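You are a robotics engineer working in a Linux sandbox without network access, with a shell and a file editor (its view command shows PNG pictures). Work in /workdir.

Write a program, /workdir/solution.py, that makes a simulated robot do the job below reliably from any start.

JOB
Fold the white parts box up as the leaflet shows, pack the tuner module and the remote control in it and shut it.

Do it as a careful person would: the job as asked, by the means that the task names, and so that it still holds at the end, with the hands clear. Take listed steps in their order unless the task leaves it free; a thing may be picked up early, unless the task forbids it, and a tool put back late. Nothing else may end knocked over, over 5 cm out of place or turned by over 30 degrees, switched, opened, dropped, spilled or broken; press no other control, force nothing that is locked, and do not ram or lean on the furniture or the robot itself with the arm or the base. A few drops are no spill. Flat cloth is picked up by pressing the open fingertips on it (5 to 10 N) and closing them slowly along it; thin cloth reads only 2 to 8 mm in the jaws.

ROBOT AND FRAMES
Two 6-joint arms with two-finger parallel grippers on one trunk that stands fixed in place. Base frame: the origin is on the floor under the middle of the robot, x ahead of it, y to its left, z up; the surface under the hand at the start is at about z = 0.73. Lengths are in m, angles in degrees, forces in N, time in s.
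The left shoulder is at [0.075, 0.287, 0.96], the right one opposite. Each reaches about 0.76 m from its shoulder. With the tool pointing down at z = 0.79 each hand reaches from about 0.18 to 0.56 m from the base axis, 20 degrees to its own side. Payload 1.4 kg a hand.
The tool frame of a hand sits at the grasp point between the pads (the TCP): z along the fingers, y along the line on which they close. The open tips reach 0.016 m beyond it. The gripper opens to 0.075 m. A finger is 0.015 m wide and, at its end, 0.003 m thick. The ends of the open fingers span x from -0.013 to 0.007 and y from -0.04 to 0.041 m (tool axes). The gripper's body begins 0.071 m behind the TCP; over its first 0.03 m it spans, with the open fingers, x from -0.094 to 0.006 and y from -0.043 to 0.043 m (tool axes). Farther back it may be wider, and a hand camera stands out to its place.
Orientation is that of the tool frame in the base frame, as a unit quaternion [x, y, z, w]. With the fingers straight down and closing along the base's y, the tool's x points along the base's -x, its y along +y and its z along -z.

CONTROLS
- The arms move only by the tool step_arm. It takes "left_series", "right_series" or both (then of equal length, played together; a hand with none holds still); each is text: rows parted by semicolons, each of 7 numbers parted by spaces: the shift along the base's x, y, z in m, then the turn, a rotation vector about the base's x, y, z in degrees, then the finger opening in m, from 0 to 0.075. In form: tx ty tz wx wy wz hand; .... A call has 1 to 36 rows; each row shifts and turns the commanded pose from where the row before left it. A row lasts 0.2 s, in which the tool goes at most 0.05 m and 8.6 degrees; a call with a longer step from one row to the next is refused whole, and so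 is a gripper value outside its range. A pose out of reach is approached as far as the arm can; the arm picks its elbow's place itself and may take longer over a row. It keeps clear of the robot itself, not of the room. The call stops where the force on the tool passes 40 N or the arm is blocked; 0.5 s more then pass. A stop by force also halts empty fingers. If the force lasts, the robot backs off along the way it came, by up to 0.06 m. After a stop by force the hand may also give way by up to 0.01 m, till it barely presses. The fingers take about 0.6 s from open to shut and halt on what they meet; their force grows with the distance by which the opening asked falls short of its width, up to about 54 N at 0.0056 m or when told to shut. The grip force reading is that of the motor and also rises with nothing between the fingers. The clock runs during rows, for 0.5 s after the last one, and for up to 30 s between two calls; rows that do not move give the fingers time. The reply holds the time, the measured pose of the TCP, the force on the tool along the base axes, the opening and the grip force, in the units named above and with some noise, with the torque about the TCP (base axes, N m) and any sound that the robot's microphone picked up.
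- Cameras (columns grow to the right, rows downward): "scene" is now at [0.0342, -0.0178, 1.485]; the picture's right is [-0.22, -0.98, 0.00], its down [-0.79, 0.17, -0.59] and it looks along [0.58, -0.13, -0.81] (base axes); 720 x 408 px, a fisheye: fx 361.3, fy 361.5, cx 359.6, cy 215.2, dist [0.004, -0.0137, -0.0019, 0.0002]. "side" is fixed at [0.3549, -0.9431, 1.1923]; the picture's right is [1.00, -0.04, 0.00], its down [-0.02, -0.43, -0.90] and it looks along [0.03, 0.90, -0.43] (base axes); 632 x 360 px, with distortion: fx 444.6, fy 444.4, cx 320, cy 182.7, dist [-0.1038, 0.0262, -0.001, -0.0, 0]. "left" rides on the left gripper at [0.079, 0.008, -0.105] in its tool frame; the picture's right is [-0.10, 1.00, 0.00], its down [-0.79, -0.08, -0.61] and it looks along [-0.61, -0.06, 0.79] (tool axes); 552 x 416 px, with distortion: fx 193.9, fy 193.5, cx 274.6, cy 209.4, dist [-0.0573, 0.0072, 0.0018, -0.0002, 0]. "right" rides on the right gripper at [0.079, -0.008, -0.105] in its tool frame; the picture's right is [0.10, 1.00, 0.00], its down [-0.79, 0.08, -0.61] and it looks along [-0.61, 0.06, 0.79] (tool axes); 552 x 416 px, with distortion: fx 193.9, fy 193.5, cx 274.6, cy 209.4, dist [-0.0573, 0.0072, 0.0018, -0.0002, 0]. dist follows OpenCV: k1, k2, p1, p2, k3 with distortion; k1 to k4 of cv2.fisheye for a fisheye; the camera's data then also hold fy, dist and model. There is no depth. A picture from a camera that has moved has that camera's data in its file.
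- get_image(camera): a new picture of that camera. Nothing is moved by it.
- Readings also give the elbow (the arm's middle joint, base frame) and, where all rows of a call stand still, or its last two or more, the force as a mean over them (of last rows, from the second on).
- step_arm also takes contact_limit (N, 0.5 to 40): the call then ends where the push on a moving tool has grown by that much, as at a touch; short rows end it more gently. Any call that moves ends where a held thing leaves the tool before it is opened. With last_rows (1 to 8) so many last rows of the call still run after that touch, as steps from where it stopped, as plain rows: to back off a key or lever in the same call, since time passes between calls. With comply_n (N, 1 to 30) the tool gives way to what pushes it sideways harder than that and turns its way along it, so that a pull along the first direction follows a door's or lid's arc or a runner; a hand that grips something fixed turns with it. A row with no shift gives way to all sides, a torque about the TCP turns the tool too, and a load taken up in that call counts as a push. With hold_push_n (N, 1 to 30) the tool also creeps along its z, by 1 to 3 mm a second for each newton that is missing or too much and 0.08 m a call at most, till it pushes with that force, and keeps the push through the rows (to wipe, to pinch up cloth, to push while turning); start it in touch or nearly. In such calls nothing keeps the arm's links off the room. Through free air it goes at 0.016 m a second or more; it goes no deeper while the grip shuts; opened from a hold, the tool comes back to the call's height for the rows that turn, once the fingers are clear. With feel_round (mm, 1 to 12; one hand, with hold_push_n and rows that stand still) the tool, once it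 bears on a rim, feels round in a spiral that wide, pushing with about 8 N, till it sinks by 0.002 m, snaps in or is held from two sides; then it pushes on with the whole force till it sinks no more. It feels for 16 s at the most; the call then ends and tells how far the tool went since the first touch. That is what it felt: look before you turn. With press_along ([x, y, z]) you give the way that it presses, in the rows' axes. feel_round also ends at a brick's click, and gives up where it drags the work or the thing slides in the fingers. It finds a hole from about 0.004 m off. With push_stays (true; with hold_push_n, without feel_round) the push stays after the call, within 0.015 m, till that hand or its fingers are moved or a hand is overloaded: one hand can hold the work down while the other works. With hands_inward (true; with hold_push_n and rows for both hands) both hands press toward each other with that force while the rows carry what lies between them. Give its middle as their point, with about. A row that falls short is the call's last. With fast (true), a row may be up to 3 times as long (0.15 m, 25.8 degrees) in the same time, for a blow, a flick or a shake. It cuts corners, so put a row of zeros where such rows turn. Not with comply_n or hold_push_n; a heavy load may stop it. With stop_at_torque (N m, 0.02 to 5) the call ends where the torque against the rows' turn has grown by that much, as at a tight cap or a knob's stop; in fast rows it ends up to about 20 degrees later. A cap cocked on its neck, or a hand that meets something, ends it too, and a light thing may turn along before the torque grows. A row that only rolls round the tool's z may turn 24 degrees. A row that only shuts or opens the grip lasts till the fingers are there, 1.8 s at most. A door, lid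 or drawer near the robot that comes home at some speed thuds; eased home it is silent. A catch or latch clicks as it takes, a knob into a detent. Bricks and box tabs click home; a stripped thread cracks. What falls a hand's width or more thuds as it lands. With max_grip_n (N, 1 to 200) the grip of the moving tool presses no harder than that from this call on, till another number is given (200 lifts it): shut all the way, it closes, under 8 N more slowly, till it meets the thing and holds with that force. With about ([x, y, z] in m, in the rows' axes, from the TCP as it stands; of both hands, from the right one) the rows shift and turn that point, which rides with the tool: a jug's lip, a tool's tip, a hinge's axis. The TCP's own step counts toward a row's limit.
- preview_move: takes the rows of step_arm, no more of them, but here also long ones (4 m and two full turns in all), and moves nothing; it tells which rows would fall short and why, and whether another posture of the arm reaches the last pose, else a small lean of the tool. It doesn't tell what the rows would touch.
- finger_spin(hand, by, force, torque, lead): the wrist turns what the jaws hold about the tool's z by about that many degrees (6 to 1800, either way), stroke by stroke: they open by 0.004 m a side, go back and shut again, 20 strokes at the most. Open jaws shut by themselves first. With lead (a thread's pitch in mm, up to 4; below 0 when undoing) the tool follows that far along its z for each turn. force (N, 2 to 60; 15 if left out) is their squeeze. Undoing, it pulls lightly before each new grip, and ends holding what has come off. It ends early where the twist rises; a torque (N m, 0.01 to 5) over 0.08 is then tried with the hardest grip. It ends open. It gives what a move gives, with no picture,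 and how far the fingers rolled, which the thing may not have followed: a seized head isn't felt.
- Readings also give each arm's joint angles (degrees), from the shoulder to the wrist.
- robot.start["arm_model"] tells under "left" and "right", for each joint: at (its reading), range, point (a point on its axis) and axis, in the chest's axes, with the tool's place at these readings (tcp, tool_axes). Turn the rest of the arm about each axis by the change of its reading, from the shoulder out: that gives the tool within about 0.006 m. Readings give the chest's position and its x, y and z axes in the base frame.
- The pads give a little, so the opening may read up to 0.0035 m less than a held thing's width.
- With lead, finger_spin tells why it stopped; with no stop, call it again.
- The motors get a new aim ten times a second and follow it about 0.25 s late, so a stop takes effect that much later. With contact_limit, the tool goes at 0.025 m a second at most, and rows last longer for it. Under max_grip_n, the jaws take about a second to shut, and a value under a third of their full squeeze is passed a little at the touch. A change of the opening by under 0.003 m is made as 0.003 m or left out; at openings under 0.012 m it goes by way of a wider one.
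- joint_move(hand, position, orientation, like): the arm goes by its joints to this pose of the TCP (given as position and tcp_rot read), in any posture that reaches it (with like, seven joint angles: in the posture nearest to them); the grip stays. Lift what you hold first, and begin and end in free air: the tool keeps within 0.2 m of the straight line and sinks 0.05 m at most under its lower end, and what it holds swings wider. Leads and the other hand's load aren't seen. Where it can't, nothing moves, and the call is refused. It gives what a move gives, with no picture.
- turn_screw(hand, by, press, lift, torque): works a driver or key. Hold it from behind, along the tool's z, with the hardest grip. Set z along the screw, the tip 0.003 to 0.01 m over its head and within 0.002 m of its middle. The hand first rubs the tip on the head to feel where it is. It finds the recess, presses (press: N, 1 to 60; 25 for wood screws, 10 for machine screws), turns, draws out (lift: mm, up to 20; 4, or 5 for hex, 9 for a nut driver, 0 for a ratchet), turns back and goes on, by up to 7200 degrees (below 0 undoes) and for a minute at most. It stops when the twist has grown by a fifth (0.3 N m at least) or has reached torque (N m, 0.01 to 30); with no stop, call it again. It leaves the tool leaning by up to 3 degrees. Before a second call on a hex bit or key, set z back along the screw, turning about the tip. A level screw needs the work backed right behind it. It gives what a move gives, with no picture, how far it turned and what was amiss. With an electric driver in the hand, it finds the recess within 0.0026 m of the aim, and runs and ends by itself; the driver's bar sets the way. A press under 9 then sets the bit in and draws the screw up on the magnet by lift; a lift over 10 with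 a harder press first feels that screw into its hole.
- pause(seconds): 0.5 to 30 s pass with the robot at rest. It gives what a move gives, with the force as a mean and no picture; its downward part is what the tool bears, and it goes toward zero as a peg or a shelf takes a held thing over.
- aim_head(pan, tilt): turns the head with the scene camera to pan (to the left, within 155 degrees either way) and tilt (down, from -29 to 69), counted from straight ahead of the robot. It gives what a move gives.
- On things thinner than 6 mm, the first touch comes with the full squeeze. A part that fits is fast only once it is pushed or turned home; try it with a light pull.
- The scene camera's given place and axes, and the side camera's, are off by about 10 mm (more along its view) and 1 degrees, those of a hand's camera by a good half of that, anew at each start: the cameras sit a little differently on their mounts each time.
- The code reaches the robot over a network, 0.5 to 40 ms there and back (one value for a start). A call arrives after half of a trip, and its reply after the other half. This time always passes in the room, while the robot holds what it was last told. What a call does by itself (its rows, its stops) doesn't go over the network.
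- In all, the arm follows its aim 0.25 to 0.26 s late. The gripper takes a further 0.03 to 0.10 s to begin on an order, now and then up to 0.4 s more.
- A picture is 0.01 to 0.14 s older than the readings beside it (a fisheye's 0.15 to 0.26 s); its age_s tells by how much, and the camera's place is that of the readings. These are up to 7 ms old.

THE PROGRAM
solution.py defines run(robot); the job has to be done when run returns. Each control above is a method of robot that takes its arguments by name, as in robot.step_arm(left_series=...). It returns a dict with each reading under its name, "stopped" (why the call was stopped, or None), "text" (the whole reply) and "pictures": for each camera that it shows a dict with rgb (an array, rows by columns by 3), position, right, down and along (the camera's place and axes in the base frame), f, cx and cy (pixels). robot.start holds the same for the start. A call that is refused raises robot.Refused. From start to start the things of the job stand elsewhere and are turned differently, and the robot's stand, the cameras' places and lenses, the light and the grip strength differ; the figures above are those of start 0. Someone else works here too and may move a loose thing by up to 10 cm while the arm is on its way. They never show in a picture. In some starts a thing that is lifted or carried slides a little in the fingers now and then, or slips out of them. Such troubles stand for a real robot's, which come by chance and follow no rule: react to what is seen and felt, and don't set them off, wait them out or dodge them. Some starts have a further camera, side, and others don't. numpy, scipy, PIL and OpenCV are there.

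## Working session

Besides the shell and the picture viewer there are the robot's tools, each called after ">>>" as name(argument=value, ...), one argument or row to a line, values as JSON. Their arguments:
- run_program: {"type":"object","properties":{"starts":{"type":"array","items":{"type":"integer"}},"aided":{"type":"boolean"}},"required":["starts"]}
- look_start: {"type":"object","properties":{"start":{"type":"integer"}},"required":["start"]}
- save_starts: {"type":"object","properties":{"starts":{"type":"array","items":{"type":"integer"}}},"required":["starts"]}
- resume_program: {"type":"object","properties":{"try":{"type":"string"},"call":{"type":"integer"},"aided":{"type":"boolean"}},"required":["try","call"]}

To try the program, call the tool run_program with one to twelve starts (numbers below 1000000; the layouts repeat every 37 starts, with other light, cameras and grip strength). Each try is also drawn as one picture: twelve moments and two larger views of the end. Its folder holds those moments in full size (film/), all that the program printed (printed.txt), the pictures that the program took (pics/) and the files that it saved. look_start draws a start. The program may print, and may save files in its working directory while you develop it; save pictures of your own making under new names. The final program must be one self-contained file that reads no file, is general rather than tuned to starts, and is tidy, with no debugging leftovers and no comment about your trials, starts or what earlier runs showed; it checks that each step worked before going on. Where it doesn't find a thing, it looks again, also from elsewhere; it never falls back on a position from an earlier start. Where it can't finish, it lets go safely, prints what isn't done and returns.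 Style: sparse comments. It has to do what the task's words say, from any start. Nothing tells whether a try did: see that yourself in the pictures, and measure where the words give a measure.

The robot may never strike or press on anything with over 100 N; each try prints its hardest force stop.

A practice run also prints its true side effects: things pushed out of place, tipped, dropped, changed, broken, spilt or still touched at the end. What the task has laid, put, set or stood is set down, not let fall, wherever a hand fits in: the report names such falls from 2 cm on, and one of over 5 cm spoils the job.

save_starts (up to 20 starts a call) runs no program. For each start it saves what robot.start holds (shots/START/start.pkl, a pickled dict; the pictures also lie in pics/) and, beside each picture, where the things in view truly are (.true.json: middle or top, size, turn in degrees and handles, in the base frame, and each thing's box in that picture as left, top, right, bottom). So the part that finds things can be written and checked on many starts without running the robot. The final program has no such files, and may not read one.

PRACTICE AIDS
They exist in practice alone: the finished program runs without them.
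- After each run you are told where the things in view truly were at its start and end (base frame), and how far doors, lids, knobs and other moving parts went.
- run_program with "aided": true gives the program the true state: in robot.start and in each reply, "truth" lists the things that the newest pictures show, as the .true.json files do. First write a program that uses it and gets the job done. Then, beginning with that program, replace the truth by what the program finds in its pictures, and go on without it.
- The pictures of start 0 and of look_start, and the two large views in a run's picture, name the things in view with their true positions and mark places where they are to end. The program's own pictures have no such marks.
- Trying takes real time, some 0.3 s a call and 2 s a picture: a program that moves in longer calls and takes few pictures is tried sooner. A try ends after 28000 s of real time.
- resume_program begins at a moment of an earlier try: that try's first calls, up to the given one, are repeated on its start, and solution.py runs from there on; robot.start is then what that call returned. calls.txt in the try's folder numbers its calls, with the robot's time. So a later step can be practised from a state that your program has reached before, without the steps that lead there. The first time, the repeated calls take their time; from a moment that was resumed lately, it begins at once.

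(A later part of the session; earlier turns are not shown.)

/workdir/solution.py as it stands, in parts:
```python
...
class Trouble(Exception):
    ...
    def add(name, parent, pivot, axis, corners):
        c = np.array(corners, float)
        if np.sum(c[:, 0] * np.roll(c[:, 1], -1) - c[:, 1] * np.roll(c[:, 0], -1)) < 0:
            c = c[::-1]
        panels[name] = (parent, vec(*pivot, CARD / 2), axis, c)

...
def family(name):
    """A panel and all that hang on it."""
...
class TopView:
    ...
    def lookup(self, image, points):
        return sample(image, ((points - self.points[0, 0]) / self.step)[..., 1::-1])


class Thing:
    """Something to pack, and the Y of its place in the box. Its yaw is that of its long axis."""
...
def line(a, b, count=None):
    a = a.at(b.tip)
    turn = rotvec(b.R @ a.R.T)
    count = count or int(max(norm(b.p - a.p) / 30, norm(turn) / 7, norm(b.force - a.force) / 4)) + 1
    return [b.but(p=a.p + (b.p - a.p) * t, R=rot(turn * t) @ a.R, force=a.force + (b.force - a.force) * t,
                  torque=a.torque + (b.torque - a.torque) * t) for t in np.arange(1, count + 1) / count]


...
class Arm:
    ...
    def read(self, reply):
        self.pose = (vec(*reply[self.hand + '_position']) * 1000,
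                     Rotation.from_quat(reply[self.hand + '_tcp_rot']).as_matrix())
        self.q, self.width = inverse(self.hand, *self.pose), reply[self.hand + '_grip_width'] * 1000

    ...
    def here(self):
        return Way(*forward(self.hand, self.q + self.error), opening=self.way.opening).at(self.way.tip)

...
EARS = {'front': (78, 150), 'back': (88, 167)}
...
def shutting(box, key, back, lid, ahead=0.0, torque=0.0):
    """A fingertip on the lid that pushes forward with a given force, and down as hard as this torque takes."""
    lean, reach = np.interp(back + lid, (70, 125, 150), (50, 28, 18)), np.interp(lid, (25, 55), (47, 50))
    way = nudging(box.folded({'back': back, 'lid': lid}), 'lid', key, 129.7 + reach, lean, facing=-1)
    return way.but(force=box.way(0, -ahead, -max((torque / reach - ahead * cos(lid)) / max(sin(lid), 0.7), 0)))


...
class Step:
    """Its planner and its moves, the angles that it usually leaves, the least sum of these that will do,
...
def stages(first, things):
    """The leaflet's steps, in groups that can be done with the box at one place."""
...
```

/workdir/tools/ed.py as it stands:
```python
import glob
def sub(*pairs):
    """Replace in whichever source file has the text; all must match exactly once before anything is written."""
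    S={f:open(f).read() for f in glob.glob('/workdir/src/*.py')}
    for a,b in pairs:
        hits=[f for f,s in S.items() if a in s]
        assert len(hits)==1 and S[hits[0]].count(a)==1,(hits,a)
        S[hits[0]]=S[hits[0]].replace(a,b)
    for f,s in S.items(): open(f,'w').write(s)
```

```bash
cd /workdir; cat src/h_pack.py src/j_place.py
```

```text
# ---------------------------------------------------------------- packing

def grasping(spot, camera, tilt, opening, lean=0):
    R = rot(rot(Z * camera) @ X * lean) @ attitude(camera, camera, tilt)
    return Way(spot + Z * (2.5 + abs(sin(lean)) * opening / 2), R, TIP + X * 6 * np.sign(tilt), opening)


def taking(thing, key, opening=OPEN):
    turn, tilt, twist, off, lean = key[:5]
    return grasping(thing.p + rot(Z * (thing.yaw + turn)) @ X * off, thing.yaw + turn + twist, tilt, opening, lean)


def putting(box, thing, key, height=0.0, opening=Thing.width):
    return grasping(box.point(0, thing.place, CARD + height), box.yaw + key[5], key[1], opening)


def plan_put(rig, box, thing):
    card = box.standing()
    margin, option = best([Option(rig, hand, (turn, tilt), [putting(box, thing, (0, tilt, 0, 0, 0, turn), z) for z in (0, 75)], card)
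                           for hand, turn, tilt in itertools.product(HANDS, (0, 180), (20, 5, 35))])
    return min(margin, (norm((card - thing.p)[:, :2], axis=1).min() - 62) / 40), option


def plan_pack(rig, box, thing):
    """The grip, and the least height at which the thing can be carried to its place."""
    options, card, shadow = [], box.standing(), box.shadow()
    for hand, turn, put, tilt in itertools.product(HANDS, (0, 180), (0, 180), (20, 5, 35, -10)):
        key = turn, tilt, 0, 0, 0, put
        first, last = taking(thing, key), putting(box, thing, key)
        ends = min(Option(rig, hand, key, [first, first.moved(Z * 60)], shadow, spare=10).margin,
                   Option(rig, hand, key, [last, last.moved(Z * 60)], card).margin)
        for height in (76, 120, 170, card[:, 2].max() - TABLE + 20) if ends > 0 or not options else ():
            path = through(first.moved(Z * height).but(opening=Thing.width), last.moved(Z * height))
            option = Option(rig, hand, (*key, height), path[::2], card, abs(tilt - 20) / 40 + height / 100, spare=10)
            load = [way.p + rot(Z * azimuth(way.R[:, 0])) @ X * t for way in path for t in np.linspace(-0.5, 0.5, 6) * (thing.length - 30)]
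            option.limit(ends, (cdist(np.add(load, Z * 14), card).min() - 23) / 6)
            options.append(option)
    return best(options)


def plan_fetch(rig, box, thing, wanted):
    """A grip on a thing that lies badly, and a handier place to slide it to, clear of these wanted points."""
    options, card = [], np.r_[box.cloud(), box.shadow()]
    for hand, turn, tilt, twist, off, lean in itertools.product(
            HANDS, (0, 180), (20, 35, 45, -10), (0, -20, 20, -35, 35), (0, thing.length / 2 - 20), (0, -8, 8)):
        first = taking(thing, (turn, tilt, twist, off, lean))
        cost = abs(tilt - 20) / 100 + abs(twist) / 70 + off / 150 + abs(lean) / 20
        options.append(Option(rig, hand, (turn, tilt, twist, off, lean), [first, first.moved(Z * 35)], card, cost, spare=10))
    margin, option = best(options)
    hand, first = option.hand, taking(thing, option.key, Thing.width)
    home, goals = vec(400, 330 if hand == 'left' else -330, TABLE), []
    for way, length, turn in itertools.product(range(0, 360, 30), (25, 60, 100, 140, 190), (0, -25, 25)):
        last = first.moved(rot(Z * way) @ X * length).but(R=rot(Z * turn) @ first.R)
        path = line(first, last, 4)
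        load = np.array([w.p + rot(Z * azimuth(w.R[:, 0])) @ X * (option.key[3] + t * thing.length) for w in path for t in (-0.4, 0, 0.4)])
        cost = norm(last.p - home) / 50 + abs(wrap(azimuth(last.R[:, 0]) - 180)) / 60
        goal = Option(rig, hand, (way, length, turn), [*path, last.but(opening=OPEN + 10)], card, cost, spare=10)
        goal.limit(0.4, (rig.table.room(load) - 25) / 15, (load[:, 0] - rig.table.edge - 25) / 15,
                   (cdist(load, card) - 30) / 15, (cdist(load[-3:], wanted) - 50) / 30)
        goals.append(goal)
    room, goal = best(goals)
    return min(margin, room), option, goal


def sight(rig, thing, shot, centre, span):
    name, picture, q, balls = shot
    found = thing.seek(rig.belief.camera(name, picture, q), rig.box, balls, rig.table.edge, centre, span)
    note_thing(rig, thing, name, found)  #D
    return found


def locate(rig, thing):
    """Looks for a thing all over the table, from one viewpoint after another."""
    for pan, name in ((0, 'scene'), (None, 'left'), (None, 'right'), (None, 'scene'), (30, 'scene'), (-30, 'scene')):
        rig.park() if pan is None else rig.stand_back(pan)
        if sight(rig, thing, rig.shot(name), vec(450, 0, TABLE), 680):
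            return
    raise Trouble(f'the {thing.name} was not found')


def take(rig, thing, option):
    """Grips a thing, looking again and again on the way down. Gives up if it no longer lies as planned."""
    hand, key, arm, planned = option.hand, option.key, rig.arms[option.hand], copy.copy(thing)
    rig.park()
    rig.travel({hand: taking(thing, key).moved(Z * 75)})
    for span, lower in ((130, 32), (130, 24), (40, None)):
        rig.rest(hand)
        last = thing.p
        if not sight(rig, thing, rig.shot(hand), thing.p, span):
            raise Trouble(f'the {thing.name} is not where it was')
        if norm(thing.p - planned.p) > 50 or abs(thing.yaw - planned.yaw) > 20 or lower is None and norm(thing.p - last) > 25:
            rig.go(hand, arm.way.moved(Z * max(TABLE + 75 - arm.way.p[2], 0)))
            return False
        way = taking(thing, key)
        if lower == 32:
            rig.go(hand, way.moved(Z * 60), way.moved(Z * lower))
        elif lower:
            rig.go(hand, way.moved(Z * lower), way.moved(Z * 8), way, way.but(force=-Z * 3), way.but(force=-Z * 6))
            here = arm.here()
            note(rig, hand, 'touched')  #D
            finger = Y * OPEN / 2 * -np.sign(here.R[2, 1])
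            rig.belief.touch(hand, arm.q, here.tip + finger, TABLE)
            here = arm.here()
            rig.go(hand, here, here.moved(Z * 4))
    rig.go(hand, way.moved(Z * 1), way)
    rig.play({hand: [taking(thing, key, 0.0)] * 7}, max_grip_n=30)
    note(rig, hand, 'grasped')  #D
    if not 12 < arm.width < 50:
        raise Trouble(f'the grip missed the {thing.name}')
    rig.carrying = hand, arm.way
    return True


def set_down(rig, hand, way, opening):
    width = rig.arms[hand].width
    rig.go(hand, way.moved(Z * 4), way, way.but(force=-Z * 4))
    note(rig, hand, 'put')  #D
    held, rig.carrying, free = rig.arms[hand].width > 12, None, way.but(opening=min(max(opening, width + 7), OPEN))
    rig.play({hand: [free] * 3 + line(free, free.moved(Z * 80), 5)}, max_grip_n=200)
    return held


def fetch(rig, thing, wanted):
    margin, option, goal = plan_fetch(rig, rig.box, thing, wanted)
    note(rig, None, 'FETCH', option.hand, option.key, goal.key, round(margin, 2))  #D
    if margin < 0:
        raise Trouble(f'the {thing.name} is out of reach')
    if take(rig, thing, option):
        (way, length, turn), first = goal.key, rig.arms[option.hand].way
        last = first.moved(rot(Z * way) @ X * length).but(R=rot(Z * turn) @ first.R)
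        rig.play({option.hand: line(first, last, 10)})
        set_down(rig, option.hand, last, OPEN)
        thing.yaw = azimuth(-last.R[:, 0])
        thing.p = (last.p + rot(Z * thing.yaw) @ X * -option.key[3]) * (1, 1, 0) + Z * TABLE
        if not sight(rig, thing, rig.shot(option.hand), thing.p, 80):
            raise Trouble(f'the {thing.name} is not where it was put')


def pack(rig, thing, _):
    rig.table.things = [lying for lying in rig.table.things if lying is not thing]
    for _ in range(5):
        margin, option = plan_pack(rig, rig.box, thing)
        note(rig, None, 'PACK', option.hand, option.key, round(margin, 2))  #D
        if margin < 0.15:
            fetch(rig, thing, rig.box.cloud())
        elif take(rig, thing, option):
            break
    else:
        raise Trouble(f'the {thing.name} could not be taken')
    hand, key, height, thing.lifted = option.hand, option.key, option.key[6], True
    rig.watch()

    def over(height):
        return putting(rig.box, thing, key, height, 0.0)
    rig.go(hand, rig.arms[hand].way.moved(Z * height), over(height), over(76))
    rig.look(hand)
    if rig.arms[hand].width < 12:
        raise Trouble(f'the {thing.name} slipped out')
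    rig.go(hand, over(70), over(25))
    thing.packed = set_down(rig, hand, over(0), 0)
    rig.park(hand)
    note(rig, None, 'packed', thing.packed, fmt((vec(*D.things[thing.name]['centre']) * 1000 - Shape(*D.pose, {}).origin) @ Shape(*D.pose, {}).axes) if D.things else '')  #D


# ---------------------------------------------------------------- moving the box

def gripping(box, key, opening, off=0.0):
    """A side wall between the fingers."""
    wall, place, side, pitch = key[:4]
    edge = EDGES[wall]
    along = box.way(*edge.along)
    camera = azimuth(along * side)
    R = rot(along * (90 - box.angles[wall])) @ attitude(camera, camera, pitch)
    spot = box.on(NAMES.index(wall), edge.middle + edge.along * place + edge.out * 34 + Z * CARD / 2)
    return Way(spot - R[:, 2] * off, R, TIP, opening)


def place_of(box):
    return vec(*box.origin[:2], box.yaw)


def toward(box, goal, share):
    return Shape(*(place_of(box) + share * np.subtract(goal, place_of(box))), box.angles)


def standing_sides(box):
    return [wall for wall in ('right side', 'left side') if box.angles[wall] > 45]


def shift(rig, goal):
    """Slides the box toward a place by one of its side walls."""
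    box, options = rig.box, []
    for wall, share in itertools.product(standing_sides(box), (1, 0.6, 0.3)):
        middle, last = toward(box, goal, share / 2), toward(box, goal, share)
        cards = [shape.shadow([wall]) for shape in (box, last)]
        for hand, *key in itertools.product(HANDS, [wall], (0, -25, 25), (1, -1), (0, -20, 20, 35), [share]):
            ways = [gripping(box, key, 34, off) for off in (0, 55)]
            option = Option(rig, hand, key, ways, cards[0], 2.5 * (1 - share) + abs(key[1]) / 100 + abs(key[3]) / 100)
            if option.margin > 0:
                option.limit(Option(rig, hand, key, [gripping(last, key, 34, off) for off in (0, 55)], cards[1]).margin,
                             Option(rig, hand, key, [gripping(middle, key, 3)], []).margin, 0.6)
            options.append(option)
    margin, option = best(options)
    hand, key, share = option.hand, option.key, option.key[4]
    note(rig, None, 'SHIFT', fmt(place_of(box)), '->', fmt(goal), hand, key, round(margin, 2))  #D
    if margin < 0:
        raise Trouble('the box cannot be taken by a wall')
    rig.park(other(hand))
    rig.approach(hand, gripping(box, key, 34, 55))
    box = rig.box
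    rig.go(hand, gripping(box, key, 34, 35), gripping(box, key, 34))
    change = share * (goal - place_of(box))
    count = int(max(norm(change[:2]) / 12, abs(change[2]) / 3)) + 3
    last, rows = toward(box, goal, share), [gripping(toward(box, goal, t), key, 0.0) for t in np.linspace(0, share, count)]
    rig.belief.x[SLOTS['box']] = place_of(last)
    rig.belief.doubt(SLOTS['box'], (5, 5, 3))
    rig.play({hand: rows[:1] * 5 + rows + rows[-1:]}, max_grip_n=25)
    note(rig, hand, 'shifted')  #D
    free = gripping(last, key, 30)
    rig.play({hand: [free] * 3 + line(free, gripping(last, key, 30, 65), 4)}, max_grip_n=200)
    rig.look(hand)


def drag(rig, goal):
    """Draws the flat blank toward a place under a fingertip, which slips by about a third."""
    box = rig.box
    move = vec(*goal[:2], TABLE) - box.origin
    way = move / norm(move)
    move = way * min(norm(move), 60)
    spot = (*(box.axes.T @ -move)[:2] / 2, CARD)
    options = [option for hand in HANDS for option in holders(rig, box, hand, [spot], [], 10)]
    for option in options:
        option.limit(Option(rig, option.hand, (), [holding(box, option.key, 10).moved(move * 1.5)], []).margin)
    margin, option = best(options)
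    hand = option.hand
    note(rig, None, 'DRAG', fmt(place_of(box)), '->', fmt(goal), hand, option.key[1:], round(margin, 2))  #D
    if margin < 0:
        raise Trouble('the box is out of reach')
    rig.park(other(hand))
    hold(rig, option, 10)
    pull = rig.arms[hand].way.but(force=way * 4 - Z * 10)
    rig.belief.x[SLOTS['box']] += move
    rig.belief.doubt(SLOTS['box'], (15, 15, 3))
    rig.play({hand: line(rig.arms[hand].way, pull, 4) + line(pull, pull.moved(move * 1.5), 16)})
    release(rig, hand)
    rig.look(hand)


def places(rig, box):
    """Where the box can be slid to, those first that suit the arms best. Its own place counts for more."""
    side, edge, here = -1 if cos(box.yaw) > 0 else 1, rig.table.edge, tuple(place_of(box))

    def cost(place):
        x, y, yaw = place
        off = norm(((x - 398) / 35, (y * side + 5) / 60, wrap(yaw - 90 - side * 89) / 9))
        return off + max(edge + 100 - x, 0) / 45 - 0.8 * (place == here)

    def room(shape):
        return rig.table.room(shape.cloud()[::3]).min()

    yaws = [box.yaw + wrap(90 + side * (89 + turn) - box.yaw) for turn in range(-21, 15, 7)] if standing_sides(box) else [box.yaw]
    now = room(box)
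    for place in sorted([here, *itertools.product(range(353, 500, 15), np.arange(-205, 220, 25) * side, yaws)], key=cost):
        if place == here or place[0] > edge + 55 and room(toward(box, place, 1)) > 22 and all(
                room(toward(box, place, share)) > min(now - 3, 10) for share in (0.15, 0.4, 0.7)):
            yield place


def choose_place(rig, steps):
    """A place where all these steps are within easy reach, or else the first of them, and its grade (0 is best)."""
    box = rig.box
    here, free = tuple(place_of(box)), list(itertools.islice(places(rig, box), 120))

    @functools.cache
    def ease(place, k):
        shape = Shape(*place, box.angles).folded({name: angle for step in steps[:k] for name, angle in step.usual.items()})
        return steps[k].plan(rig, shape)[0] / steps[k].need * (2.5 if place == here else 1)

    for grade, (count, bar, tries) in enumerate(((len(steps), 1, 40), (2, 1, 60), (1, 1, 120), (1, 0.2, 120))):
        order = list(range(len(steps)))[:count]
        for place in free[:tries] + [here]:
            failed = next((k for k in order if ease(place, k) < bar), None)
            if failed is None:
                return None if place == here else place, grade
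            order.sort(key=lambda k: k != failed)
    return None, 4


def make_room(rig, steps):
    """Chooses a place for the box. A thing to pack that keeps it from all good ones is slid aside first."""
    goal, grade = choose_place(rig, steps)
    table, things = rig.table, rig.table.things
    for aside in [*([thing] for thing in things), things] if things and steps[0].usual else ():
        if grade < 3:
            break
        with table.without(*aside):
            better, promise = choose_place(rig, steps)
        if better and promise < grade:
            wanted = np.concatenate([toward(rig.box, better, share).cloud() for share in (0, 0.5, 1)])
            for thing in aside:
                with table.without(thing):
                    if thing.distance(wanted).min() < 25 and plan_fetch(rig, rig.box, thing, wanted)[0] > 0:
                        fetch(rig, thing, wanted)
            goal, grade = choose_place(rig, steps)
    if grade == 4:
        raise Trouble(f'there is no place where the hands can {steps[0].name}')
    return goal


def arrange(rig, steps, eager):
    """The options for the first of these steps, once the box stands where they can be done."""
    for _ in range(4):
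        margin, *options = steps[0].plan(rig, rig.box)
        goal = make_room(rig, steps) if eager or margin < 0.3 * steps[0].need else None
        if goal is None:
            break
        for _ in range(3):
            off = goal - place_of(rig.box)
            if norm(off[:2]) > 8 or abs(off[2]) > 2.5 or not _:
                (shift if standing_sides(rig.box) else drag)(rig, goal)
        eager = False
    margin, *options = steps[0].plan(rig, rig.box) if goal else (margin, *options)
    if margin < 0:
        raise Trouble(f'the hands do not reach to {steps[0].name}')
    note(rig, None, '==', steps[0].name, *[(o.hand, *(fmt(np.ravel(k)) if not isinstance(k, str) else k for k in o.key)) for o in options], '%.2f' % margin, 'at', fmt(place_of(rig.box)))  #D
    return options
```

```bash
cd /workdir; cat src/i_lid.py; cat /tmp/p37.py
```

```text
# ---------------------------------------------------------------- the lid

FLOOR = [(x, y, CARD) for y in (10, -10, 30, -28) for x in (0, -35, 35)]


def back_push(angle):
    """The force at the back wall's top that holds it at this angle."""
    return STIFF * 193 * (12 + 0.47 * angle) / 58


def lifting(box, key, back, lid, opening=0.0, off=0.0, load=0.0):
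    """A wing between the fingers."""
    (wing, slant, side, _), box = key, box.folded({'back': back, 'lid': lid})
    k, wall, s = NAMES.index(wing), NAMES.index('back'), corner(wing)[0]
    z = box.R[k] @ (-s * cos(slant), -sin(slant), 0)
    x = box.R[k] @ (-s * sin(slant), cos(slant), 0) * side
    spot, force = box.on(k, vec(s * 117, 215 - slant / 2, CARD / 2)) - z * off, box.R[wall, :, 2] * load * back_push(back)
    torque = np.cross(box.on(wall, vec(s * 92, 129.7, 0)) - spot, force)
    return Way(spot, np.c_[x, np.cross(z, x), z], TIP, opening, force, torque)


def plan_lift(rig, box):
    workers, card = [], box.standing(family('back'))
    for hand, *key in itertools.product(HANDS, ('right wing', 'left wing'), (15, 35, 50), (1, -1), (78, 68, 58)):
        top = key[3]
        states = [(0, 0, 30, 50), (10, top - 10), (top + 5, -5, 0, 0, 1), (36, top - 36, 30, 70)]
        option = Option(rig, hand, key, [lifting(box, key, *state) for state in states], card, (78 - top) / 30)
        option.limit(Option(rig, hand, key, [lifting(box, key, 0, 0, 30)], box.standing([key[0]])).margin)
        workers.append(option)
    return with_holder(rig, box, workers, FLOOR, box.folded({'back': 83}).standing())


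def lift_lid(rig, worker, holder):
    """Works both creases of the lid by one wing, till a finger can get under it."""
    hand, key, top = worker.hand, worker.key, worker.key[3]

    def way(*state):
        return lifting(rig.box, key, *state)
    rig.park(hand)
    hold(rig, holder)
    rig.approach(hand, way(rig.box.angles['back'], rig.box.angles['lid'], 30, 70))
    first = rig.box.angles['back'], rig.box.angles['lid'], 0, 0, 0
    bent, upright, last = (10, top - 10, 0, 0, 0), (top + 5, -5, 0, 0, 1), (36, top - 36, 0, 0, 0)
    rig.go(hand, way(*first[:2], 30, 35), way(*first[:2], 30))
    rig.play({hand: [way(*first)] * 3 + [way(*state) for state in between(first, bent, count=10)] + [way(*bent)] * 15})
    note(rig, hand, 'bent')  #D
    rig.play({hand: [way(*state) for state in between(bent, upright, count=12)]})
    note(rig, hand, 'upright')  #D
    rig.call('pause', seconds=5)
    free = way(*last[:2], 30)
    rig.play({hand: [way(*state) for state in between(upright, last, count=8)] + [free] * 3 + line(free, way(*last[:2], 30, 70), 4)})
    note(rig, hand, 'let go')  #D
    rig.belief.doubt(SLOTS['box'], (3, 3, 1.5))
    rig.belief.expect('back', top * 0.21, 4)
    rig.belief.expect('lid', top * 0.2, 7)
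    rig.look(hand)
    rig.park(hand)
    release(rig, holder.hand)


def raising(box, key, back, lid, load=0.0, off=0.0, most=70):
    """Shut fingers behind the back wall's top, the hand low enough to stay under the lid."""
    lean = np.clip(120 - back - lid, 40, most)
    way = nudging(box.folded({'back': back, 'lid': lid}), 'back', key, 126, lean, 0.0, load * back_push(back), facing=-1)
    return way.moved(box.way(0, off, off / 4 + (70 - most) * 3))


def plan_raise(rig, box):
    states = [(20, 15, 0, 160, 40), (20, 15, 0, 130), (20, 15), (60, 15, 1), (90, 15, 1.4)]
    workers = [Option(rig, hand, key, [raising(box, key, *state) for state in states], [], abs(key[0]) / 100 + abs(key[2]) / 60)
               for hand in HANDS for key in NUDGES]
    return with_holder(rig, box, workers, FLOOR, box.folded({'back': 90, 'lid': 22}).standing())


def raise_back(rig, worker, holder):
    """Holds the back wall upright till its crease has set."""
    hand, key = worker.hand, worker.key

    def way(*state):
        return raising(rig.box, key, *state)
    rig.park(hand)
    hold(rig, holder)
    rig.approach(hand, way(rig.box.angles['back'], rig.box.angles['lid'], 0, 160, 40))
    back, lid = rig.box.angles['back'], rig.box.angles['lid']
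    rig.go(hand, *(way(back, lid, 0, off) for off in (130, 60, 30, 15, 6)))
    note(rig, hand, 'under')  #D
    rig.play({hand: [way(*state) for state in between((back, lid, 0), (back + 15, lid, 1), (75, lid, 1), (90, lid, 1.4), count=5)]})
    note(rig, hand, 'raised')  #D
    rig.call('pause', seconds=15)
    rig.play({hand: [way(*state) for state in between((90, lid, 1.4, 0), (48, lid, 0, 0), (48, lid, 0, 110), count=8)]})
    note(rig, hand, 'away')  #D
    rig.belief.doubt(SLOTS['box'], (3, 3, 1.5))
    rig.belief.expect('back', 46, 4)
    rig.belief.expect('lid', lid + 5, 7)
    rig.look(hand)
    release(rig, holder.hand)


def shutting(box, key, back, lid, ahead=0.0, torque=0.0):
    """A fingertip on the lid that pushes forward with a given force, and down as hard as this torque takes."""
    lean, reach = np.interp(back + lid, (70, 125, 150), (50, 28, 18)), np.interp(lid, (25, 55), (47, 50))
    way = nudging(box.folded({'back': back, 'lid': lid}), 'lid', key, 129.7 + reach, lean, facing=-1)
    return way.but(force=box.way(0, -ahead, -max((torque / reach - ahead * cos(lid)) / max(sin(lid), 0.7), 0)))


def stopping(box, key, off=0.0, push=0.0):
    """Shut fingers at the outside of the front wall."""
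    return nudging(box, 'front', key, -119, 32, 0.0, push).moved(box.way(0, -off))


def tucking(box, key, lid, flap, load=0.0, off=0.0):
    """The side of a finger against the flap's edge, pushing it toward the lid's crease."""
    box = box.folded({'back': 90, 'lid': lid, 'flap': flap})
    way = nudging(box, 'flap', key, 312, np.interp(flap, (60, 108), (0, 17)))
    push = load * STIFF * 175 * (12 + 0.47 * flap) / (133 * 49.6 * sin(flap))
    return way.but(tip=vec(-4, way.tip[1] * 3.8, -2), force=(box.point(0, 71.5, 70) - way.p) * push).moved(box.way(0, -off))


def closing(box, key, lid, push=0.0):
    """The hand that tucked the flap, now on the lid's front."""
    return nudging(box.folded({'back': 90, 'lid': lid}), 'lid', key, 240, 20, 0.0, push)


def felt_lid(box, arm):
    """The lid's angle, from where a fingertip lies on it."""
    _, y, z = (arm.here().p - box.origin) @ box.axes
    return azimuth((z - 59.7, 71.5 - y)) + np.degrees(CARD / 2 / np.hypot(z - 59.7, 71.5 - y))


def plan_lid(rig, box):
    states = [(48, 15), (88, 35, 2, 70), (90, 58, 3, 200), (90, 78, 4, 700)]
    found = [(-np.inf, -9, None, None)]
    for hand in HANDS:
        workers = [Option(rig, hand, key, [shutting(box, key, *state) for state in states], [], abs(key[2]) / 60)
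                   for key in NUDGES if key[0] == 0]
        helpers = [Option(rig, other(hand), key, [stopping(box, key), tucking(box, key, 58, 50, 0, 30),
                                                  tucking(box, key, 58, 110, 1), closing(box, key, 90, 10)], [], abs(key[2]) / 60)
                   for key in NUDGES if key[0] == 0]
        found.append(best_pair(workers, helpers))
    return max(found, key=lambda f: f[0])[1:]


def shut_lid(rig, worker, second):
    """One hand brings the lid over, close to its crease, so that the back wall is up before the wings come down.
    The other keeps the box from sliding, and then tucks in the flap, whose spring is what holds the lid shut."""
    hand, helper, key = worker.hand, second.hand, second.key

    def entry(off):
        return shutting(rig.box, worker.key, rig.box.angles['back'], rig.box.angles['lid']).moved(rig.box.way(0, off, off / 4))
    rig.approach(helper, stopping(rig.box, key, 15).moved(Z * 50))
    rig.go(helper, stopping(rig.box, key, 10), stopping(rig.box, key, 3), stopping(rig.box, key))
    rig.approach(hand, entry(100))
    rig.go(hand, entry(40), entry(20), entry(10), entry(3))
    box, back, lid = rig.box, rig.box.angles['back'], rig.box.angles['lid']
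    states = between((back, lid, 0, 0), (max(back, 70), max(lid, 27), 1, 45), (88, max(lid, 35), 1.8, 70),
                     (90, max(lid, 48), 2, 105), (90, 58, 1.8, 125), (90, 58, 0.8, 110), count=6)
    rig.play({hand: [shutting(box, worker.key, *state) for state in states],
              helper: [stopping(box, key, 0, state[2] * 0.5) for state in states]})
    note(rig, hand, 'over', fmt([felt_lid(box, rig.arms[hand])]))  #D
    rig.belief.expect('back', 62, 5)
    rig.belief.expect('lid', 40, 12)
    if felt_lid(box, rig.arms[hand]) < 45:
        raise Trouble('the wings did not go into the box')
    flap = box.angles['flap']
    rig.go(helper, stopping(box, key, 8), stopping(box, key, 55).moved(Z * 15), tucking(box, key, 58, flap, 0, 35),
           tucking(box, key, 58, flap, 0, 15), tucking(box, key, 58, flap, 0, 5))
    note(rig, helper, 'ready')  #D
    states = [(58, flap, 0), (58, flap + 12, 0.7), (58, 85, 1), (57, 110, 1.15), (58, 110, 1.15)]
    for a, b in zip(states, states[1:]):
        rig.play({helper: [tucking(box, key, *state) for state in between(a, b, count=6)],
                  hand: [shutting(box, worker.key, 90, lid, 0.8 + 2 * load, 110 + 70 * load) for lid, _, load in between(a, b, count=6)]})
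        note(rig, helper, fmt(b)); note(rig, hand, '')  #D
    for state in (64, 3.7, 350), (70, 4, 500), (76, 4, 650):
        rig.play({hand: line(rig.arms[hand].way, shutting(box, worker.key, 90, *state), 5)})
        note(rig, hand, fmt(state), fmt([felt_lid(box, rig.arms[hand])])); note(rig, helper, '')  #D
    free = tucking(box, key, 58, 110, 0, 20).moved(Z * 5)
    rig.play({helper: line(rig.arms[helper].way, free, 6), hand: line(rig.arms[hand].way, shutting(box, worker.key, 90, 80, 1.5, 220), 6)})
    note(rig, hand, 'tucked', fmt([felt_lid(box, rig.arms[hand])]))  #D
    rig.belief.expect('flap', 62, 8)
    if felt_lid(box, rig.arms[hand]) < 75:
        raise Trouble('the flap did not go into the box')
    rig.go(helper, free.moved(box.way(0, -10, 50)), closing(box, key, 65), closing(box, key, 74))
    rig.play({helper: [closing(box, key, lid) for lid in np.linspace(76, 90, 8)],
              hand: line(rig.arms[hand].way, shutting(box, worker.key, 90, 88, 2, 200), 8)})
    for push in (1, 2, 3, 4.5, 6, 8):
        if felt_lid(box, rig.arms[helper]) < 90.5:
            rig.go(helper, closing(box, key, 92, push))
    note(rig, helper, 'shut', fmt([felt_lid(box, rig.arms[helper])]))  #D
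    rig.call('pause', seconds=15)
    release(rig, hand)
    release(rig, helper)
    note(rig, helper, 'both off')  #D
    for name, angle, sigma in (('back', 88, 2), ('lid', 88, 10), ('flap', 86, 2), ('right back ear', 92, 2), ('left back ear', 92, 2)):
        rig.belief.expect(name, angle, sigma)
    rig.park(hand)
    rig.park(helper)
    rig.call('pause', seconds=5)
    rig.look(helper)
import sys; sys.path.insert(0,'/workdir/dev')
import lib
from lib import *
import os,glob,time,json,types
from multiprocessing import Pool
def one(n):
    t=time.time(); S=pickle.load(open('shots/%d/start.pkl'%n,'rb')); T={x['name']:x for x in json.load(open('shots/%d/pics/000_scene.true.json'%n))['things']}
    for cam in ('side','left','right'):
        try:
            for x in json.load(open('shots/%d/pics/000_%s.true.json'%(n,cam)))['things']: T.setdefault(x['name'],x)
        except FileNotFoundError: pass
    rig=Rig(types.SimpleNamespace(start=S)); B=rig.belief; b=T['white parts box']
    B.x[18:21]=b['centre'][0]*1000,b['centre'][1]*1000,b['yaw']%360
    things=[Thing('tuner module',70,False,-17),Thing('remote control',120,True,33)]
    rig.table=Table(Camera(S['pictures']['scene']),B.shape(),rig.blockers('scene'))
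    for th in things:
        x=T[th.name]; th.p=vec(x['centre'][0]*1000,x['centre'][1]*1000,TABLE); th.yaw=x['yaw']+90; rig.table.single_out(th)
    real=[d for d in sorted(glob.glob('runs/06[035]_*')+glob.glob('runs/07[5-9]_*')+glob.glob('runs/08*_*')) if int(d.split('start')[1])%37==n and glob.glob(d+'/p_00*scene.pkl')]
    if real:
        P=load(sorted(glob.glob(real[-1]+'/p_*scene.pkl'))[0]); cam=P['cam']; cam.develop(); B=rig.belief=P['belief']
        for arm in rig.arms.values(): arm.belief=B
        B.update('scene',cam,None,P['balls'],ANYWHERE); c=B.camera('scene',cam,None)
        things=[Thing('tuner module',70,False,-17),Thing('remote control',120,True,33)]
        rig.table=Table(c,B.shape(),P['balls'])
        for th in things: th.seek(c,B.shape(),P['balls'],rig.table.edge,vec(450,0,TABLE),680); rig.table.single_out(th)
    out=[str(n)+'*'*bool(real),'e%.0f'%rig.table.edge,fmt(place_of(rig.box))]
    def fake(rig,thing,wanted):
        m,o,gl=plan_fetch(rig,rig.box,thing,wanted); out.append('FETCH(%s %.1f %s %s)'%(thing.name[0],m,o.key,gl.key))
        if m<0: return
        (way,length,turn),first=gl.key,taking(thing,o.key)
        last=first.moved(rot(Z*way)@X*length).but(R=rot(Z*turn)@first.R)
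        thing.yaw=azimuth(-last.R[:,0]); thing.p=(last.p+rot(Z*thing.yaw)@X*-o.key[3])*(1,1,0)+Z*TABLE
    lib.fetch=fake
    first = max(HANDS, key=lambda side: plan_fold(rig, rig.box, side + ' side')[1].worth); out.append(first[0])
    for g,group in enumerate(stages(first,things)):
        out.append('|')
        for k,st in enumerate(group):
            m=st.plan(rig,rig.box)[0]
            if (k==0 and g) or m<0.3*st.need:
                try: goal=make_room(rig,group[k:])
                except Trouble as e: out.append('NOPLACE'); goal=None
                if goal: B.x[18:21]=goal; out.append('['+fmt(goal)+']'); m=st.plan(rig,rig.box)[0]
            out.append(('%.1f'%m).replace('0.','.').replace('1.0','1'))
            if not st.usual:
                th=st.subject[0]; rig.table.things.remove(th)
                for _ in range(3):
                    m,o=plan_pack(rig,rig.box,th); out.append('(%.1f)'%m)
                    if m>=0.15: break
                    fake(rig,th,rig.box.cloud())
            for nm,v in st.usual.items(): B.expect(nm,v,1)
            if 'crease' in st.name and 'side' in st.name:
                for nm in family(st.subject[0])[1:]: B.expect(nm,-25,1)
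    return ' '.join(out)+' %.0fs'%(time.time()-t)
def safe(n):
    try: return one(n)
    except Exception as e: return '%d ERR %r'%(n,e)
if __name__=='__main__':
    with Pool(2) as p:
        for r in p.imap(safe,[int(a) for a in sys.argv[1:]] or range(37)): print(r,flush=True)
```

```bash
cd /workdir; PYTHONPATH=tools python - <<'E'
from ed import sub
sub(("""        except Trouble as trouble:
            print(f'Trying again""", """        except (Trouble, ValueError) as trouble:
            print(f'Trying again"""),
("""    except Trouble as trouble:
        print(f'Stopped, as""", """    except (Trouble, ValueError) as trouble:
        print(f'Stopped, as"""))
E
cat tools/build.py; python tools/build.py final; python -m py_compile solution.py && wc -l solution.py; python -m pyflakes solution.py 2>&1 | head; grep -n "#D\|note(\|note_\|fmt(\|D\.\|pickle\|open(" solution.py; grep -n "#" solution.py; awk 'length>135' solution.py | wc -l; tail -30 solution.py
```

```text
import sys,glob,re
# build.py [experiment.py] : debug build; build.py final : strips the lines marked #D
src=''.join(open(f).read() for f in sorted(glob.glob('/workdir/src/[a-y]*_*.py')))
if sys.argv[1:]==['final']:
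    open('/workdir/solution.py','w').write(''.join(l for l in src.splitlines(True) if not l.rstrip().endswith('#D')))
else:
    dbg=open('/workdir/src/z_debug.py').read() if glob.glob('/workdir/src/z_debug.py') else ''
    open('/workdir/dev/lib.py','w').write(src+dbg)
    if sys.argv[1:]!=['lib']: open('/workdir/solution.py','w').write(src+dbg+''.join(open(f).read() for f in sys.argv[1:]))
2114 solution.py
python3.13: No module named pyflakes
66:# ---------------------------------------------------------------- arms
163:# ---------------------------------------------------------------- the box
288:# ---------------------------------------------------------------- seeing
462:# Ways to fit a picture: how far the box may have moved, the grids to search, the reaches of the edge search.
724:# ---------------------------------------------------------------- moving
991:# ---------------------------------------------------------------- choosing postures
1019:                # The robot keeps its commanded pose clear of itself, and takes a far one for being blocked.
1091:# ---------------------------------------------------------------- folding with one hand
1222:# ---------------------------------------------------------------- folding with two hands
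1269:    # The crease goes soft under the load. Pressed too deep, a side wall bends its ears backward.
1290:# The least angle at which an ear has to stay, and how far it is bent for that.
1474:# ---------------------------------------------------------------- packing
1631:# ---------------------------------------------------------------- the lid
1818:# ---------------------------------------------------------------- moving the box
1978:# ---------------------------------------------------------------- the job
2062:    # Ears are left to the hands' cameras, as the head's sees them edge on.
7
                    perform(rig, [step.basis, *steps], False)
                options = arrange(rig, steps, eager)
                rig.failed.add((options[0].hand, options[0].key))
                step.moves(rig, *step.subject, *options)
        except (Trouble, ValueError) as trouble:
            print(f'Trying again to {step.name}: {trouble}.')
            troubled = True
    raise Trouble(f'it failed to {step.name}')


def run(robot):
    rig, left = Rig(robot), ['the whole job']
    things = [Thing('tuner module', 70, False, -17), Thing('remote control', 120, True, 33)]
    try:
        survey(rig, things)
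        first = max(HANDS, key=lambda side: plan_fold(rig, rig.box, side + ' side')[1].worth)
        groups = stages(first, things)
        left = [step.name for group in groups for step in group]
        for group in groups:
            for k in range(len(group)):
                perform(rig, group[k:], k == 0 and group is not groups[0])
                left.pop(0)
        rig.park()
        print('The box is folded, packed and shut.')
    except (Trouble, ValueError) as trouble:
        print(f'Stopped, as {trouble}. Not done: {", ".join(left)}.')
        try:
            let_go(rig)
        except Trouble as trouble:
            print(f'The hands may not be clear: {trouble}.')
```

```bash
cd /workdir; cat > /tmp/chk.py <<'E'
import ast,builtins,symtable,re,collections
src=open('/workdir/solution.py').read(); top=symtable.symtable(src,'s','exec')
G={s.get_name() for s in top.get_symbols() if s.is_assigned() or s.is_imported() or s.is_namespace()}
used=set()
def walk(t):
    for s in t.get_symbols():
        n=s.get_name()
        if s.is_referenced() and (s.is_global() or t is top):
            used.add(n)
            if n not in G and not hasattr(builtins,n): print('UNDEFINED',n,t.get_name())
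        if t.get_type()=='function' and s.is_local() and not s.is_referenced() and not n.startswith(('_','.')):
            def ref(t):
                return any((n in c.get_identifiers() and c.lookup(n).is_free()) or ref(c) for c in t.get_children())
            if not ref(t): print('unused local',n,t.get_name())
    for c in t.get_children(): walk(c)
walk(top); print('unused globals',G-used)
words=collections.Counter(re.findall(r'\w+',src))
print('once', [m for m in set(re.findall(r'def (\w+)',src)) | set(re.findall(r'self\.(\w+)',src)) if words[m]==1])
E
python /tmp/chk.py; awk 'length>135 {print NR": "$0}' solution.py
```

```text
unused local z hand_shape
unused local r hand_shape
unused local k sample_blank
unused local out sample_blank
unused local self shadow
unused local without shadow
unused local corners fit_mount
unused local spread fit_mount
unused local k genexpr
unused local some without
unused local reached attempt
unused local name blockers
unused local rig holders
unused local box holders
unused local card holders
unused local push holders
unused local states plan_roll
unused local card plan_roll
unused local count between
unused local rig plan_put
unused local states plan_raise
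unused local rig plan_lid
unused local box plan_lid
unused local states plan_lid
unused local hand plan_lid
unused local box standing_sides
unused local spot drag
unused globals {'child', 'run'}
once []
693:         light = np.array([np.median(row[bare]) if bare.sum() > 20 else 0 for row, bare in zip(view.light[:, strip], view.bare[:, strip])])
1195:         rig.play({hand: [here.but(opening=g, tip=here.tip * (1, g / here.opening, 1)) for g in np.linspace(here.opening + 10, OPEN, 4)]})
1508:             load = [way.p + rot(Z * azimuth(way.R[:, 0])) @ X * t for way in path for t in np.linspace(-0.5, 0.5, 6) * (thing.length - 30)]
1528:         load = np.array([w.p + rot(Z * azimuth(w.R[:, 0])) @ X * (option.key[3] + t * thing.length) for w in path for t in (-0.4, 0, 0.4)])
1793:                   hand: [shutting(box, worker.key, 90, lid, 0.8 + 2 * load, 110 + 70 * load) for lid, _, load in between(a, b, count=6)]})
1797:     rig.play({helper: line(rig.arms[helper].way, free, 6), hand: line(rig.arms[hand].way, shutting(box, worker.key, 90, 80, 1.5, 220), 6)})
2003:     ears = [Step(f'fold in the {side} {end} ear', plan_ear, fold_ear, [f'{side} {end} ear'], {f'{side} {end} ear': 90}, EARS[end][0] - 2)
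```

```bash
cd /workdir; PYTHONPATH=tools python - <<'E'
from ed import sub
sub(("if bare.sum() > 20 else 0 for row, bare in zip(", "if bare.sum() > 20 else 0\n                          for row, bare in zip("),
("here.opening, 1)) for g in np.linspace(here.opening + 10", "here.opening, 1))\n                         for g in np.linspace(here.opening + 10"),
("@ X * t for way in path for t in", "@ X * t\n                    for way in path for t in"),
("t * thing.length) for w in path for t in", "t * thing.length)\n                         for w in path for t in"),
("110 + 70 * load) for lid, _, load", "110 + 70 * load)\n                         for lid, _, load"),
("free, 6), hand: line(rig.arms[hand].way, shutting(box, worker.key, 90, 80", "free, 6),\n              hand: line(rig.arms[hand].way, shutting(box, worker.key, 90, 80"),
("""    ears = [Step(f'fold in the {side} {end} ear', plan_ear, fold_ear, [f'{side} {end} ear'], {f'{side} {end} ear': 90}, EARS[end][0] - 2)
            for side in (first, second) for end in ('front', 'back')]
""", """    ears = [Step(f'fold in the {ear}', plan_ear, fold_ear, [ear], {ear: 90}, EARS[ear.split()[1]][0] - 2)
            for side in (first, second) for ear in family(side + ' side')[1:]]
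"""))
E
python tools/build.py final; python tools/build.py lib; python - <<'E'
import sys; sys.path.insert(0,'/workdir')
import solution as s
for g in s.stages('left',[s.Thing('tuner module',70,False,-17)]):
    for st in g: print(st.name, st.least, end=' ; ')
E
python /tmp/chk.py | grep -i undef; cp -r src /tmp/src_079; cp solution.py /tmp/solution_079.py; df -h /workdir | tail -1
```

```text
bend up the left side 50 ; crease the left side 77 ; bend up the right side 50 ; crease the right side 77 ; fold in the left front ear 76 ; fold in the left back ear 86 ; fold in the right front ear 76 ; fold in the right back ear 86 ; bend the top of the front wall 8 ; roll the front wall over the ears 255 ; bend up the left wing 50 ; crease the left wing 88 ; bend up the right wing 50 ; crease the right wing 88 ; bend up the flap 38 ; lift the lid 20 ; raise the back wall 34 ; pack the tuner module 0 ; shut the lid 174 ; /dev/vda        252G   42G   40G  52% /
```

>>> run_program(
  starts=[150,159,163,181,183,184,152,154,155,158,160,186],
)

```text
start 150: the program ran to its end; ended at 1024 s after 509 calls; force stops 1, the hardest at 40 N; side effects: none; picture: runs/079_start150/film.png
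truly, at the start (base frame, m): white parts box middle [0.371, 0.095, 0.731], turned 134.0 degrees; tuner module middle [0.49, 0.369, 0.738], turned 153.0 degrees; white parts box inside top [0.37, 0.093, 0.733], turned 134.0 degrees; remote control middle [0.379, -0.312, 0.738], turned 47.0 degrees; white parts box left lid wing middle [0.307, -0.126, 0.731], turned to 0.0 degrees (shut 90.0, open 0.0); white parts box left back ear middle [0.388, -0.064, 0.731], turned to 0.0 degrees (shut 90.0, open 0.0); white parts box lid middle [0.23, -0.042, 0.731], turned to -0.0 degrees (shut 90.0, open 0.0); white parts box back wall middle [0.299, 0.024, 0.731], turned to -0.0 degrees (shut 90.0, open 0.0); white parts box left side middle [0.459, 0.004, 0.731], turned to -0.0 degrees (shut 90.0, open 0.0); white parts box lid flap middle [0.165, -0.105, 0.731], turned to 0.0 degrees (shut 90.0, open 0.0); white parts box right front ear middle [0.354, 0.253, 0.731], turned to -0.0 degrees (shut 90.0, open 0.0); white parts box right lid wing middle [0.149, 0.038, 0.731], turned to 0.0 degrees (shut 90.0, open 0.0); white parts box right side middle [0.284, 0.185, 0.731], turned to 0.0 degrees (shut 90.0, open 0.0); white parts box right back ear middle [0.214, 0.117, 0.731], turned to 0.0 degrees (shut 90.0, open 0.0); white parts box front wall middle [0.444, 0.165, 0.731], turned to -0.0 degrees (shut 90.0, open 0.0); white parts box left front ear middle [0.529, 0.072, 0.731], turned to -0.0 degrees (shut 90.0, open 0.0)
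truly, at the end (base frame, m): white parts box middle [0.394, -0.003, 0.731], turned 179.0 degrees; tuner module middle [0.392, 0.016, 0.741], turned 89.0 degrees; white parts box inside top [0.394, -0.005, 0.733], turned 179.0 degrees; remote control middle [0.391, -0.038, 0.741], turned 87.0 degrees; green magnet ring middle [0.288, -0.436, 0.745], turned -78.0 degrees; spacer ring middle [0.388, -0.435, 0.745], turned -90.0 degrees; blue magnet ring middle [0.288, -0.502, 0.745], turned -78.0 degrees; red magnet ring middle [0.383, -0.5, 0.745], turned -105.0 degrees; ring board middle [0.338, -0.535, 0.737], turned -90.0 degrees; spacer ring middle [0.293, -0.569, 0.745], turned -90.0 degrees; green magnet ring middle [0.383, -0.568, 0.745], turned -105.0 degrees; magnet carrier middle [0.528, -0.45, 0.751], turned -90.0 degrees; white parts box wall top middle [0.396, 0.065, 0.79], turned to 80.1 degrees (shut 90.0, open 0.0); white parts box right front ear middle [0.329, 0.067, 0.761], turned to 89.6 degrees (shut 90.0, open 0.0); white parts box right back ear middle [0.325, -0.069, 0.761], turned to 91.4 degrees (shut 90.0, open 0.0); white parts box back wall middle [0.393, -0.076, 0.761], turned to 88.1 degrees (shut 90.0, open 0.0)
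truly, parts that move: white parts box left lid wing turns from 90 (shut) to 0 (open) degrees: 0 at the start, 0 to 163.8 on the way, 97.4 at the end; white parts box left back ear turns from 90 (shut) to 0 (open) degrees: 0 at the start, -56.9 to 161 on the way, 91.7 at the end; white parts box lid turns from 90 (shut) to 0 (open) degrees: -0 at the start, -0.1 to 94.2 on the way, 94.2 at the end; white parts box back wall turns from 90 (shut) to 0 (open) degrees: -0 at the start, -0.1 to 90.6 on the way, 88.1 at the end; white parts box left side turns from 90 (shut) to 0 (open) degrees: -0 at the start, -0 to 154.5 on the way, 89.7 at the end; white parts box lid flap turns from 90 (shut) to 0 (open) degrees: 0 at the start, 0 to 114.4 on the way, 85.7 at the end; white parts box right front ear turns from 90 (shut) to 0 (open) degrees: -0 at the start, -24.1 to 144.6 on the way, 89.6 at the end; white parts box right lid wing turns from 90 (shut) to 0 (open) degrees: 0 at the start, 0 to 168.9 on the way, 99.9 at the end
The box is folded, packed and shut.

start 159: the program ran to its end; ended at 993 s after 483 calls; force stops 0; side effects: none; picture: runs/079_start159/film.png
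truly, at the start (base frame, m): white parts box middle [0.432, 0.116, 0.731], turned -175.0 degrees; tuner module middle [0.612, 0.375, 0.738], turned -98.0 degrees; white parts box inside top [0.432, 0.114, 0.733], turned -175.0 degrees; remote control middle [0.613, -0.264, 0.738], turned -35.0 degrees; blue magnet ring middle [0.388, -0.502, 0.745], turned -78.0 degrees; green magnet ring middle [0.388, -0.436, 0.745], turned -78.0 degrees; white parts box right front ear middle [0.299, 0.203, 0.731], turned to -0.0 degrees (shut 90.0, open 0.0); spacer ring middle [0.393, -0.569, 0.745], turned -90.0 degrees; white parts box front wall middle [0.423, 0.217, 0.731], turned to -0.0 degrees (shut 90.0, open 0.0); white parts box right side middle [0.307, 0.105, 0.731], turned to -0.0 degrees (shut 90.0, open 0.0); ring board middle [0.438, -0.535, 0.737], turned -90.0 degrees; white parts box wall top middle [0.421, 0.249, 0.731], turned to -0.0 degrees (shut 90.0, open 0.0); red magnet ring middle [0.483, -0.5, 0.745], turned -105.0 degrees; spacer ring middle [0.488, -0.435, 0.745], turned -90.0 degrees; white parts box inner wall middle [0.418, 0.281, 0.731], turned to -0.0 degrees (shut 90.0, open 0.0); green magnet ring middle [0.483, -0.568, 0.745], turned -105.0 degrees
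truly, at the end (base frame, m): white parts box middle [0.41, 0.003, 0.731], turned -179.0 degrees; tuner module middle [0.394, 0.021, 0.741], turned -90.0 degrees; white parts box inside top [0.41, 0.001, 0.733], turned -179.0 degrees; remote control middle [0.408, -0.032, 0.741], turned -90.0 degrees; green magnet ring middle [0.388, -0.436, 0.745], turned -78.0 degrees; blue magnet ring middle [0.388, -0.502, 0.745], turned -78.0 degrees; spacer ring middle [0.488, -0.435, 0.745], turned -90.0 degrees; red magnet ring middle [0.483, -0.5, 0.745], turned -105.0 degrees; spacer ring middle [0.393, -0.569, 0.745], turned -90.0 degrees; ring board middle [0.438, -0.535, 0.737], turned -90.0 degrees; white parts box right back ear middle [0.344, -0.066, 0.761], turned to 89.8 degrees (shut 90.0, open 0.0); white parts box wall top middle [0.409, 0.072, 0.79], turned to 80.6 degrees (shut 90.0, open 0.0); white parts box right front ear middle [0.342, 0.07, 0.761], turned to 89.6 degrees (shut 90.0, open 0.0); white parts box back wall middle [0.411, -0.069, 0.761], turned to 88.0 degrees (shut 90.0, open 0.0); white parts box front wall middle [0.409, 0.075, 0.761], turned to 89.6 degrees (shut 90.0, open 0.0); white parts box inner wall middle [0.409, 0.068, 0.762], turned to 98.6 degrees (shut 90.0, open 0.0)
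truly, parts that move: white parts box right front ear turns from 90 (shut) to 0 (open) degrees: -0 at the start, -23.7 to 144.2 on the way, 89.6 at the end; white parts box front wall turns from 90 (shut) to 0 (open) degrees: -0 at the start, -0.1 to 90 on the way, 89.6 at the end; white parts box right side turns from 90 (shut) to 0 (open) degrees: -0 at the start, -0 to 146.4 on the way, 89.6 at the end; white parts box wall top turns from 90 (shut) to 0 (open) degrees: -0 at the start, -0.3 to 96.1 on the way, 80.6 at the end; white parts box inner wall turns from 90 (shut) to 0 (open) degrees: -0 at the start, -0 to 109.6 on the way, 98.6 at the end; white parts box right lid wing turns from 90 (shut) to 0 (open) degrees: 0 at the start, 0 to 168.4 on the way, 99.9 at the end; white parts box lid flap turns from 90 (shut) to 0 (open) degrees: -0 at the start, -0 to 113.6 on the way, 85.9 at the end; white parts box left side turns from 90 (shut) to 0 (open) degrees: 0 at the start, 0 to 144.6 on the way, 89.6 at the end
The box is folded, packed and shut.

start 163: the program ran to its end; ended at 1154 s after 615 calls; force stops 0; side effects: none; picture: runs/079_start163/film.png
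truly, at the start (base frame, m): white parts box middle [0.521, 0.059, 0.731], turned 168.0 degrees; tuner module middle [0.584, 0.329, 0.738], turned 64.0 degrees; white parts box inside top [0.521, 0.057, 0.733], turned 168.0 degrees; remote control middle [0.553, -0.365, 0.738], turned 137.0 degrees; white parts box right front ear middle [0.419, 0.18, 0.731], turned to -0.0 degrees (shut 90.0, open 0.0); white parts box right side middle [0.398, 0.085, 0.731], turned to -0.0 degrees (shut 90.0, open 0.0); white parts box right lid wing middle [0.369, -0.113, 0.731], turned to 0.0 degrees (shut 90.0, open 0.0); white parts box right back ear middle [0.378, -0.011, 0.731], turned to 0.0 degrees (shut 90.0, open 0.0); white parts box front wall middle [0.542, 0.158, 0.731], turned to -0.0 degrees (shut 90.0, open 0.0); white parts box wall top middle [0.549, 0.189, 0.731], turned to -0.0 degrees (shut 90.0, open 0.0); white parts box lid middle [0.481, -0.133, 0.731], turned to -0.0 degrees (shut 90.0, open 0.0); white parts box inner wall middle [0.555, 0.221, 0.731], turned to -0.0 degrees (shut 90.0, open 0.0); white parts box lid flap middle [0.462, -0.222, 0.731], turned to -0.0 degrees (shut 90.0, open 0.0); white parts box back wall middle [0.501, -0.04, 0.731], turned to -0.0 degrees (shut 90.0, open 0.0); white parts box left lid wing middle [0.592, -0.159, 0.731], turned to 0.0 degrees (shut 90.0, open 0.0); white parts box left front ear middle [0.664, 0.129, 0.731], turned to -0.0 degrees (shut 90.0, open 0.0)
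truly, at the end (base frame, m): white parts box middle [0.402, 0.002, 0.731], turned -178.0 degrees; tuner module middle [0.401, 0.02, 0.741], turned 92.0 degrees; white parts box inside top [0.402, 0.0, 0.733], turned -178.0 degrees; remote control middle [0.401, -0.035, 0.741], turned 91.0 degrees; green magnet ring middle [0.388, -0.536, 0.745], turned -78.0 degrees; white parts box wall top middle [0.4, 0.07, 0.79], turned to 79.9 degrees (shut 90.0, open 0.0); white parts box right back ear middle [0.337, -0.069, 0.761], turned to 90.0 degrees (shut 90.0, open 0.0); white parts box right front ear middle [0.332, 0.068, 0.761], turned to 89.6 degrees (shut 90.0, open 0.0); spacer ring middle [0.488, -0.535, 0.745], turned -90.0 degrees; white parts box front wall middle [0.4, 0.074, 0.761], turned to 89.6 degrees (shut 90.0, open 0.0); blue magnet ring middle [0.388, -0.602, 0.745], turned -78.0 degrees; white parts box back wall middle [0.405, -0.071, 0.761], turned to 88.0 degrees (shut 90.0, open 0.0); white parts box inner wall middle [0.4, 0.066, 0.762], turned to 99.3 degrees (shut 90.0, open 0.0); white parts box lid flap middle [0.4, 0.062, 0.761], turned to 86.2 degrees (shut 90.0, open 0.0); white parts box left front ear middle [0.467, 0.073, 0.761], turned to 89.6 degrees (shut 90.0, open 0.0); white parts box left back ear middle [0.472, -0.064, 0.761], turned to 89.8 degrees (shut 90.0, open 0.0)
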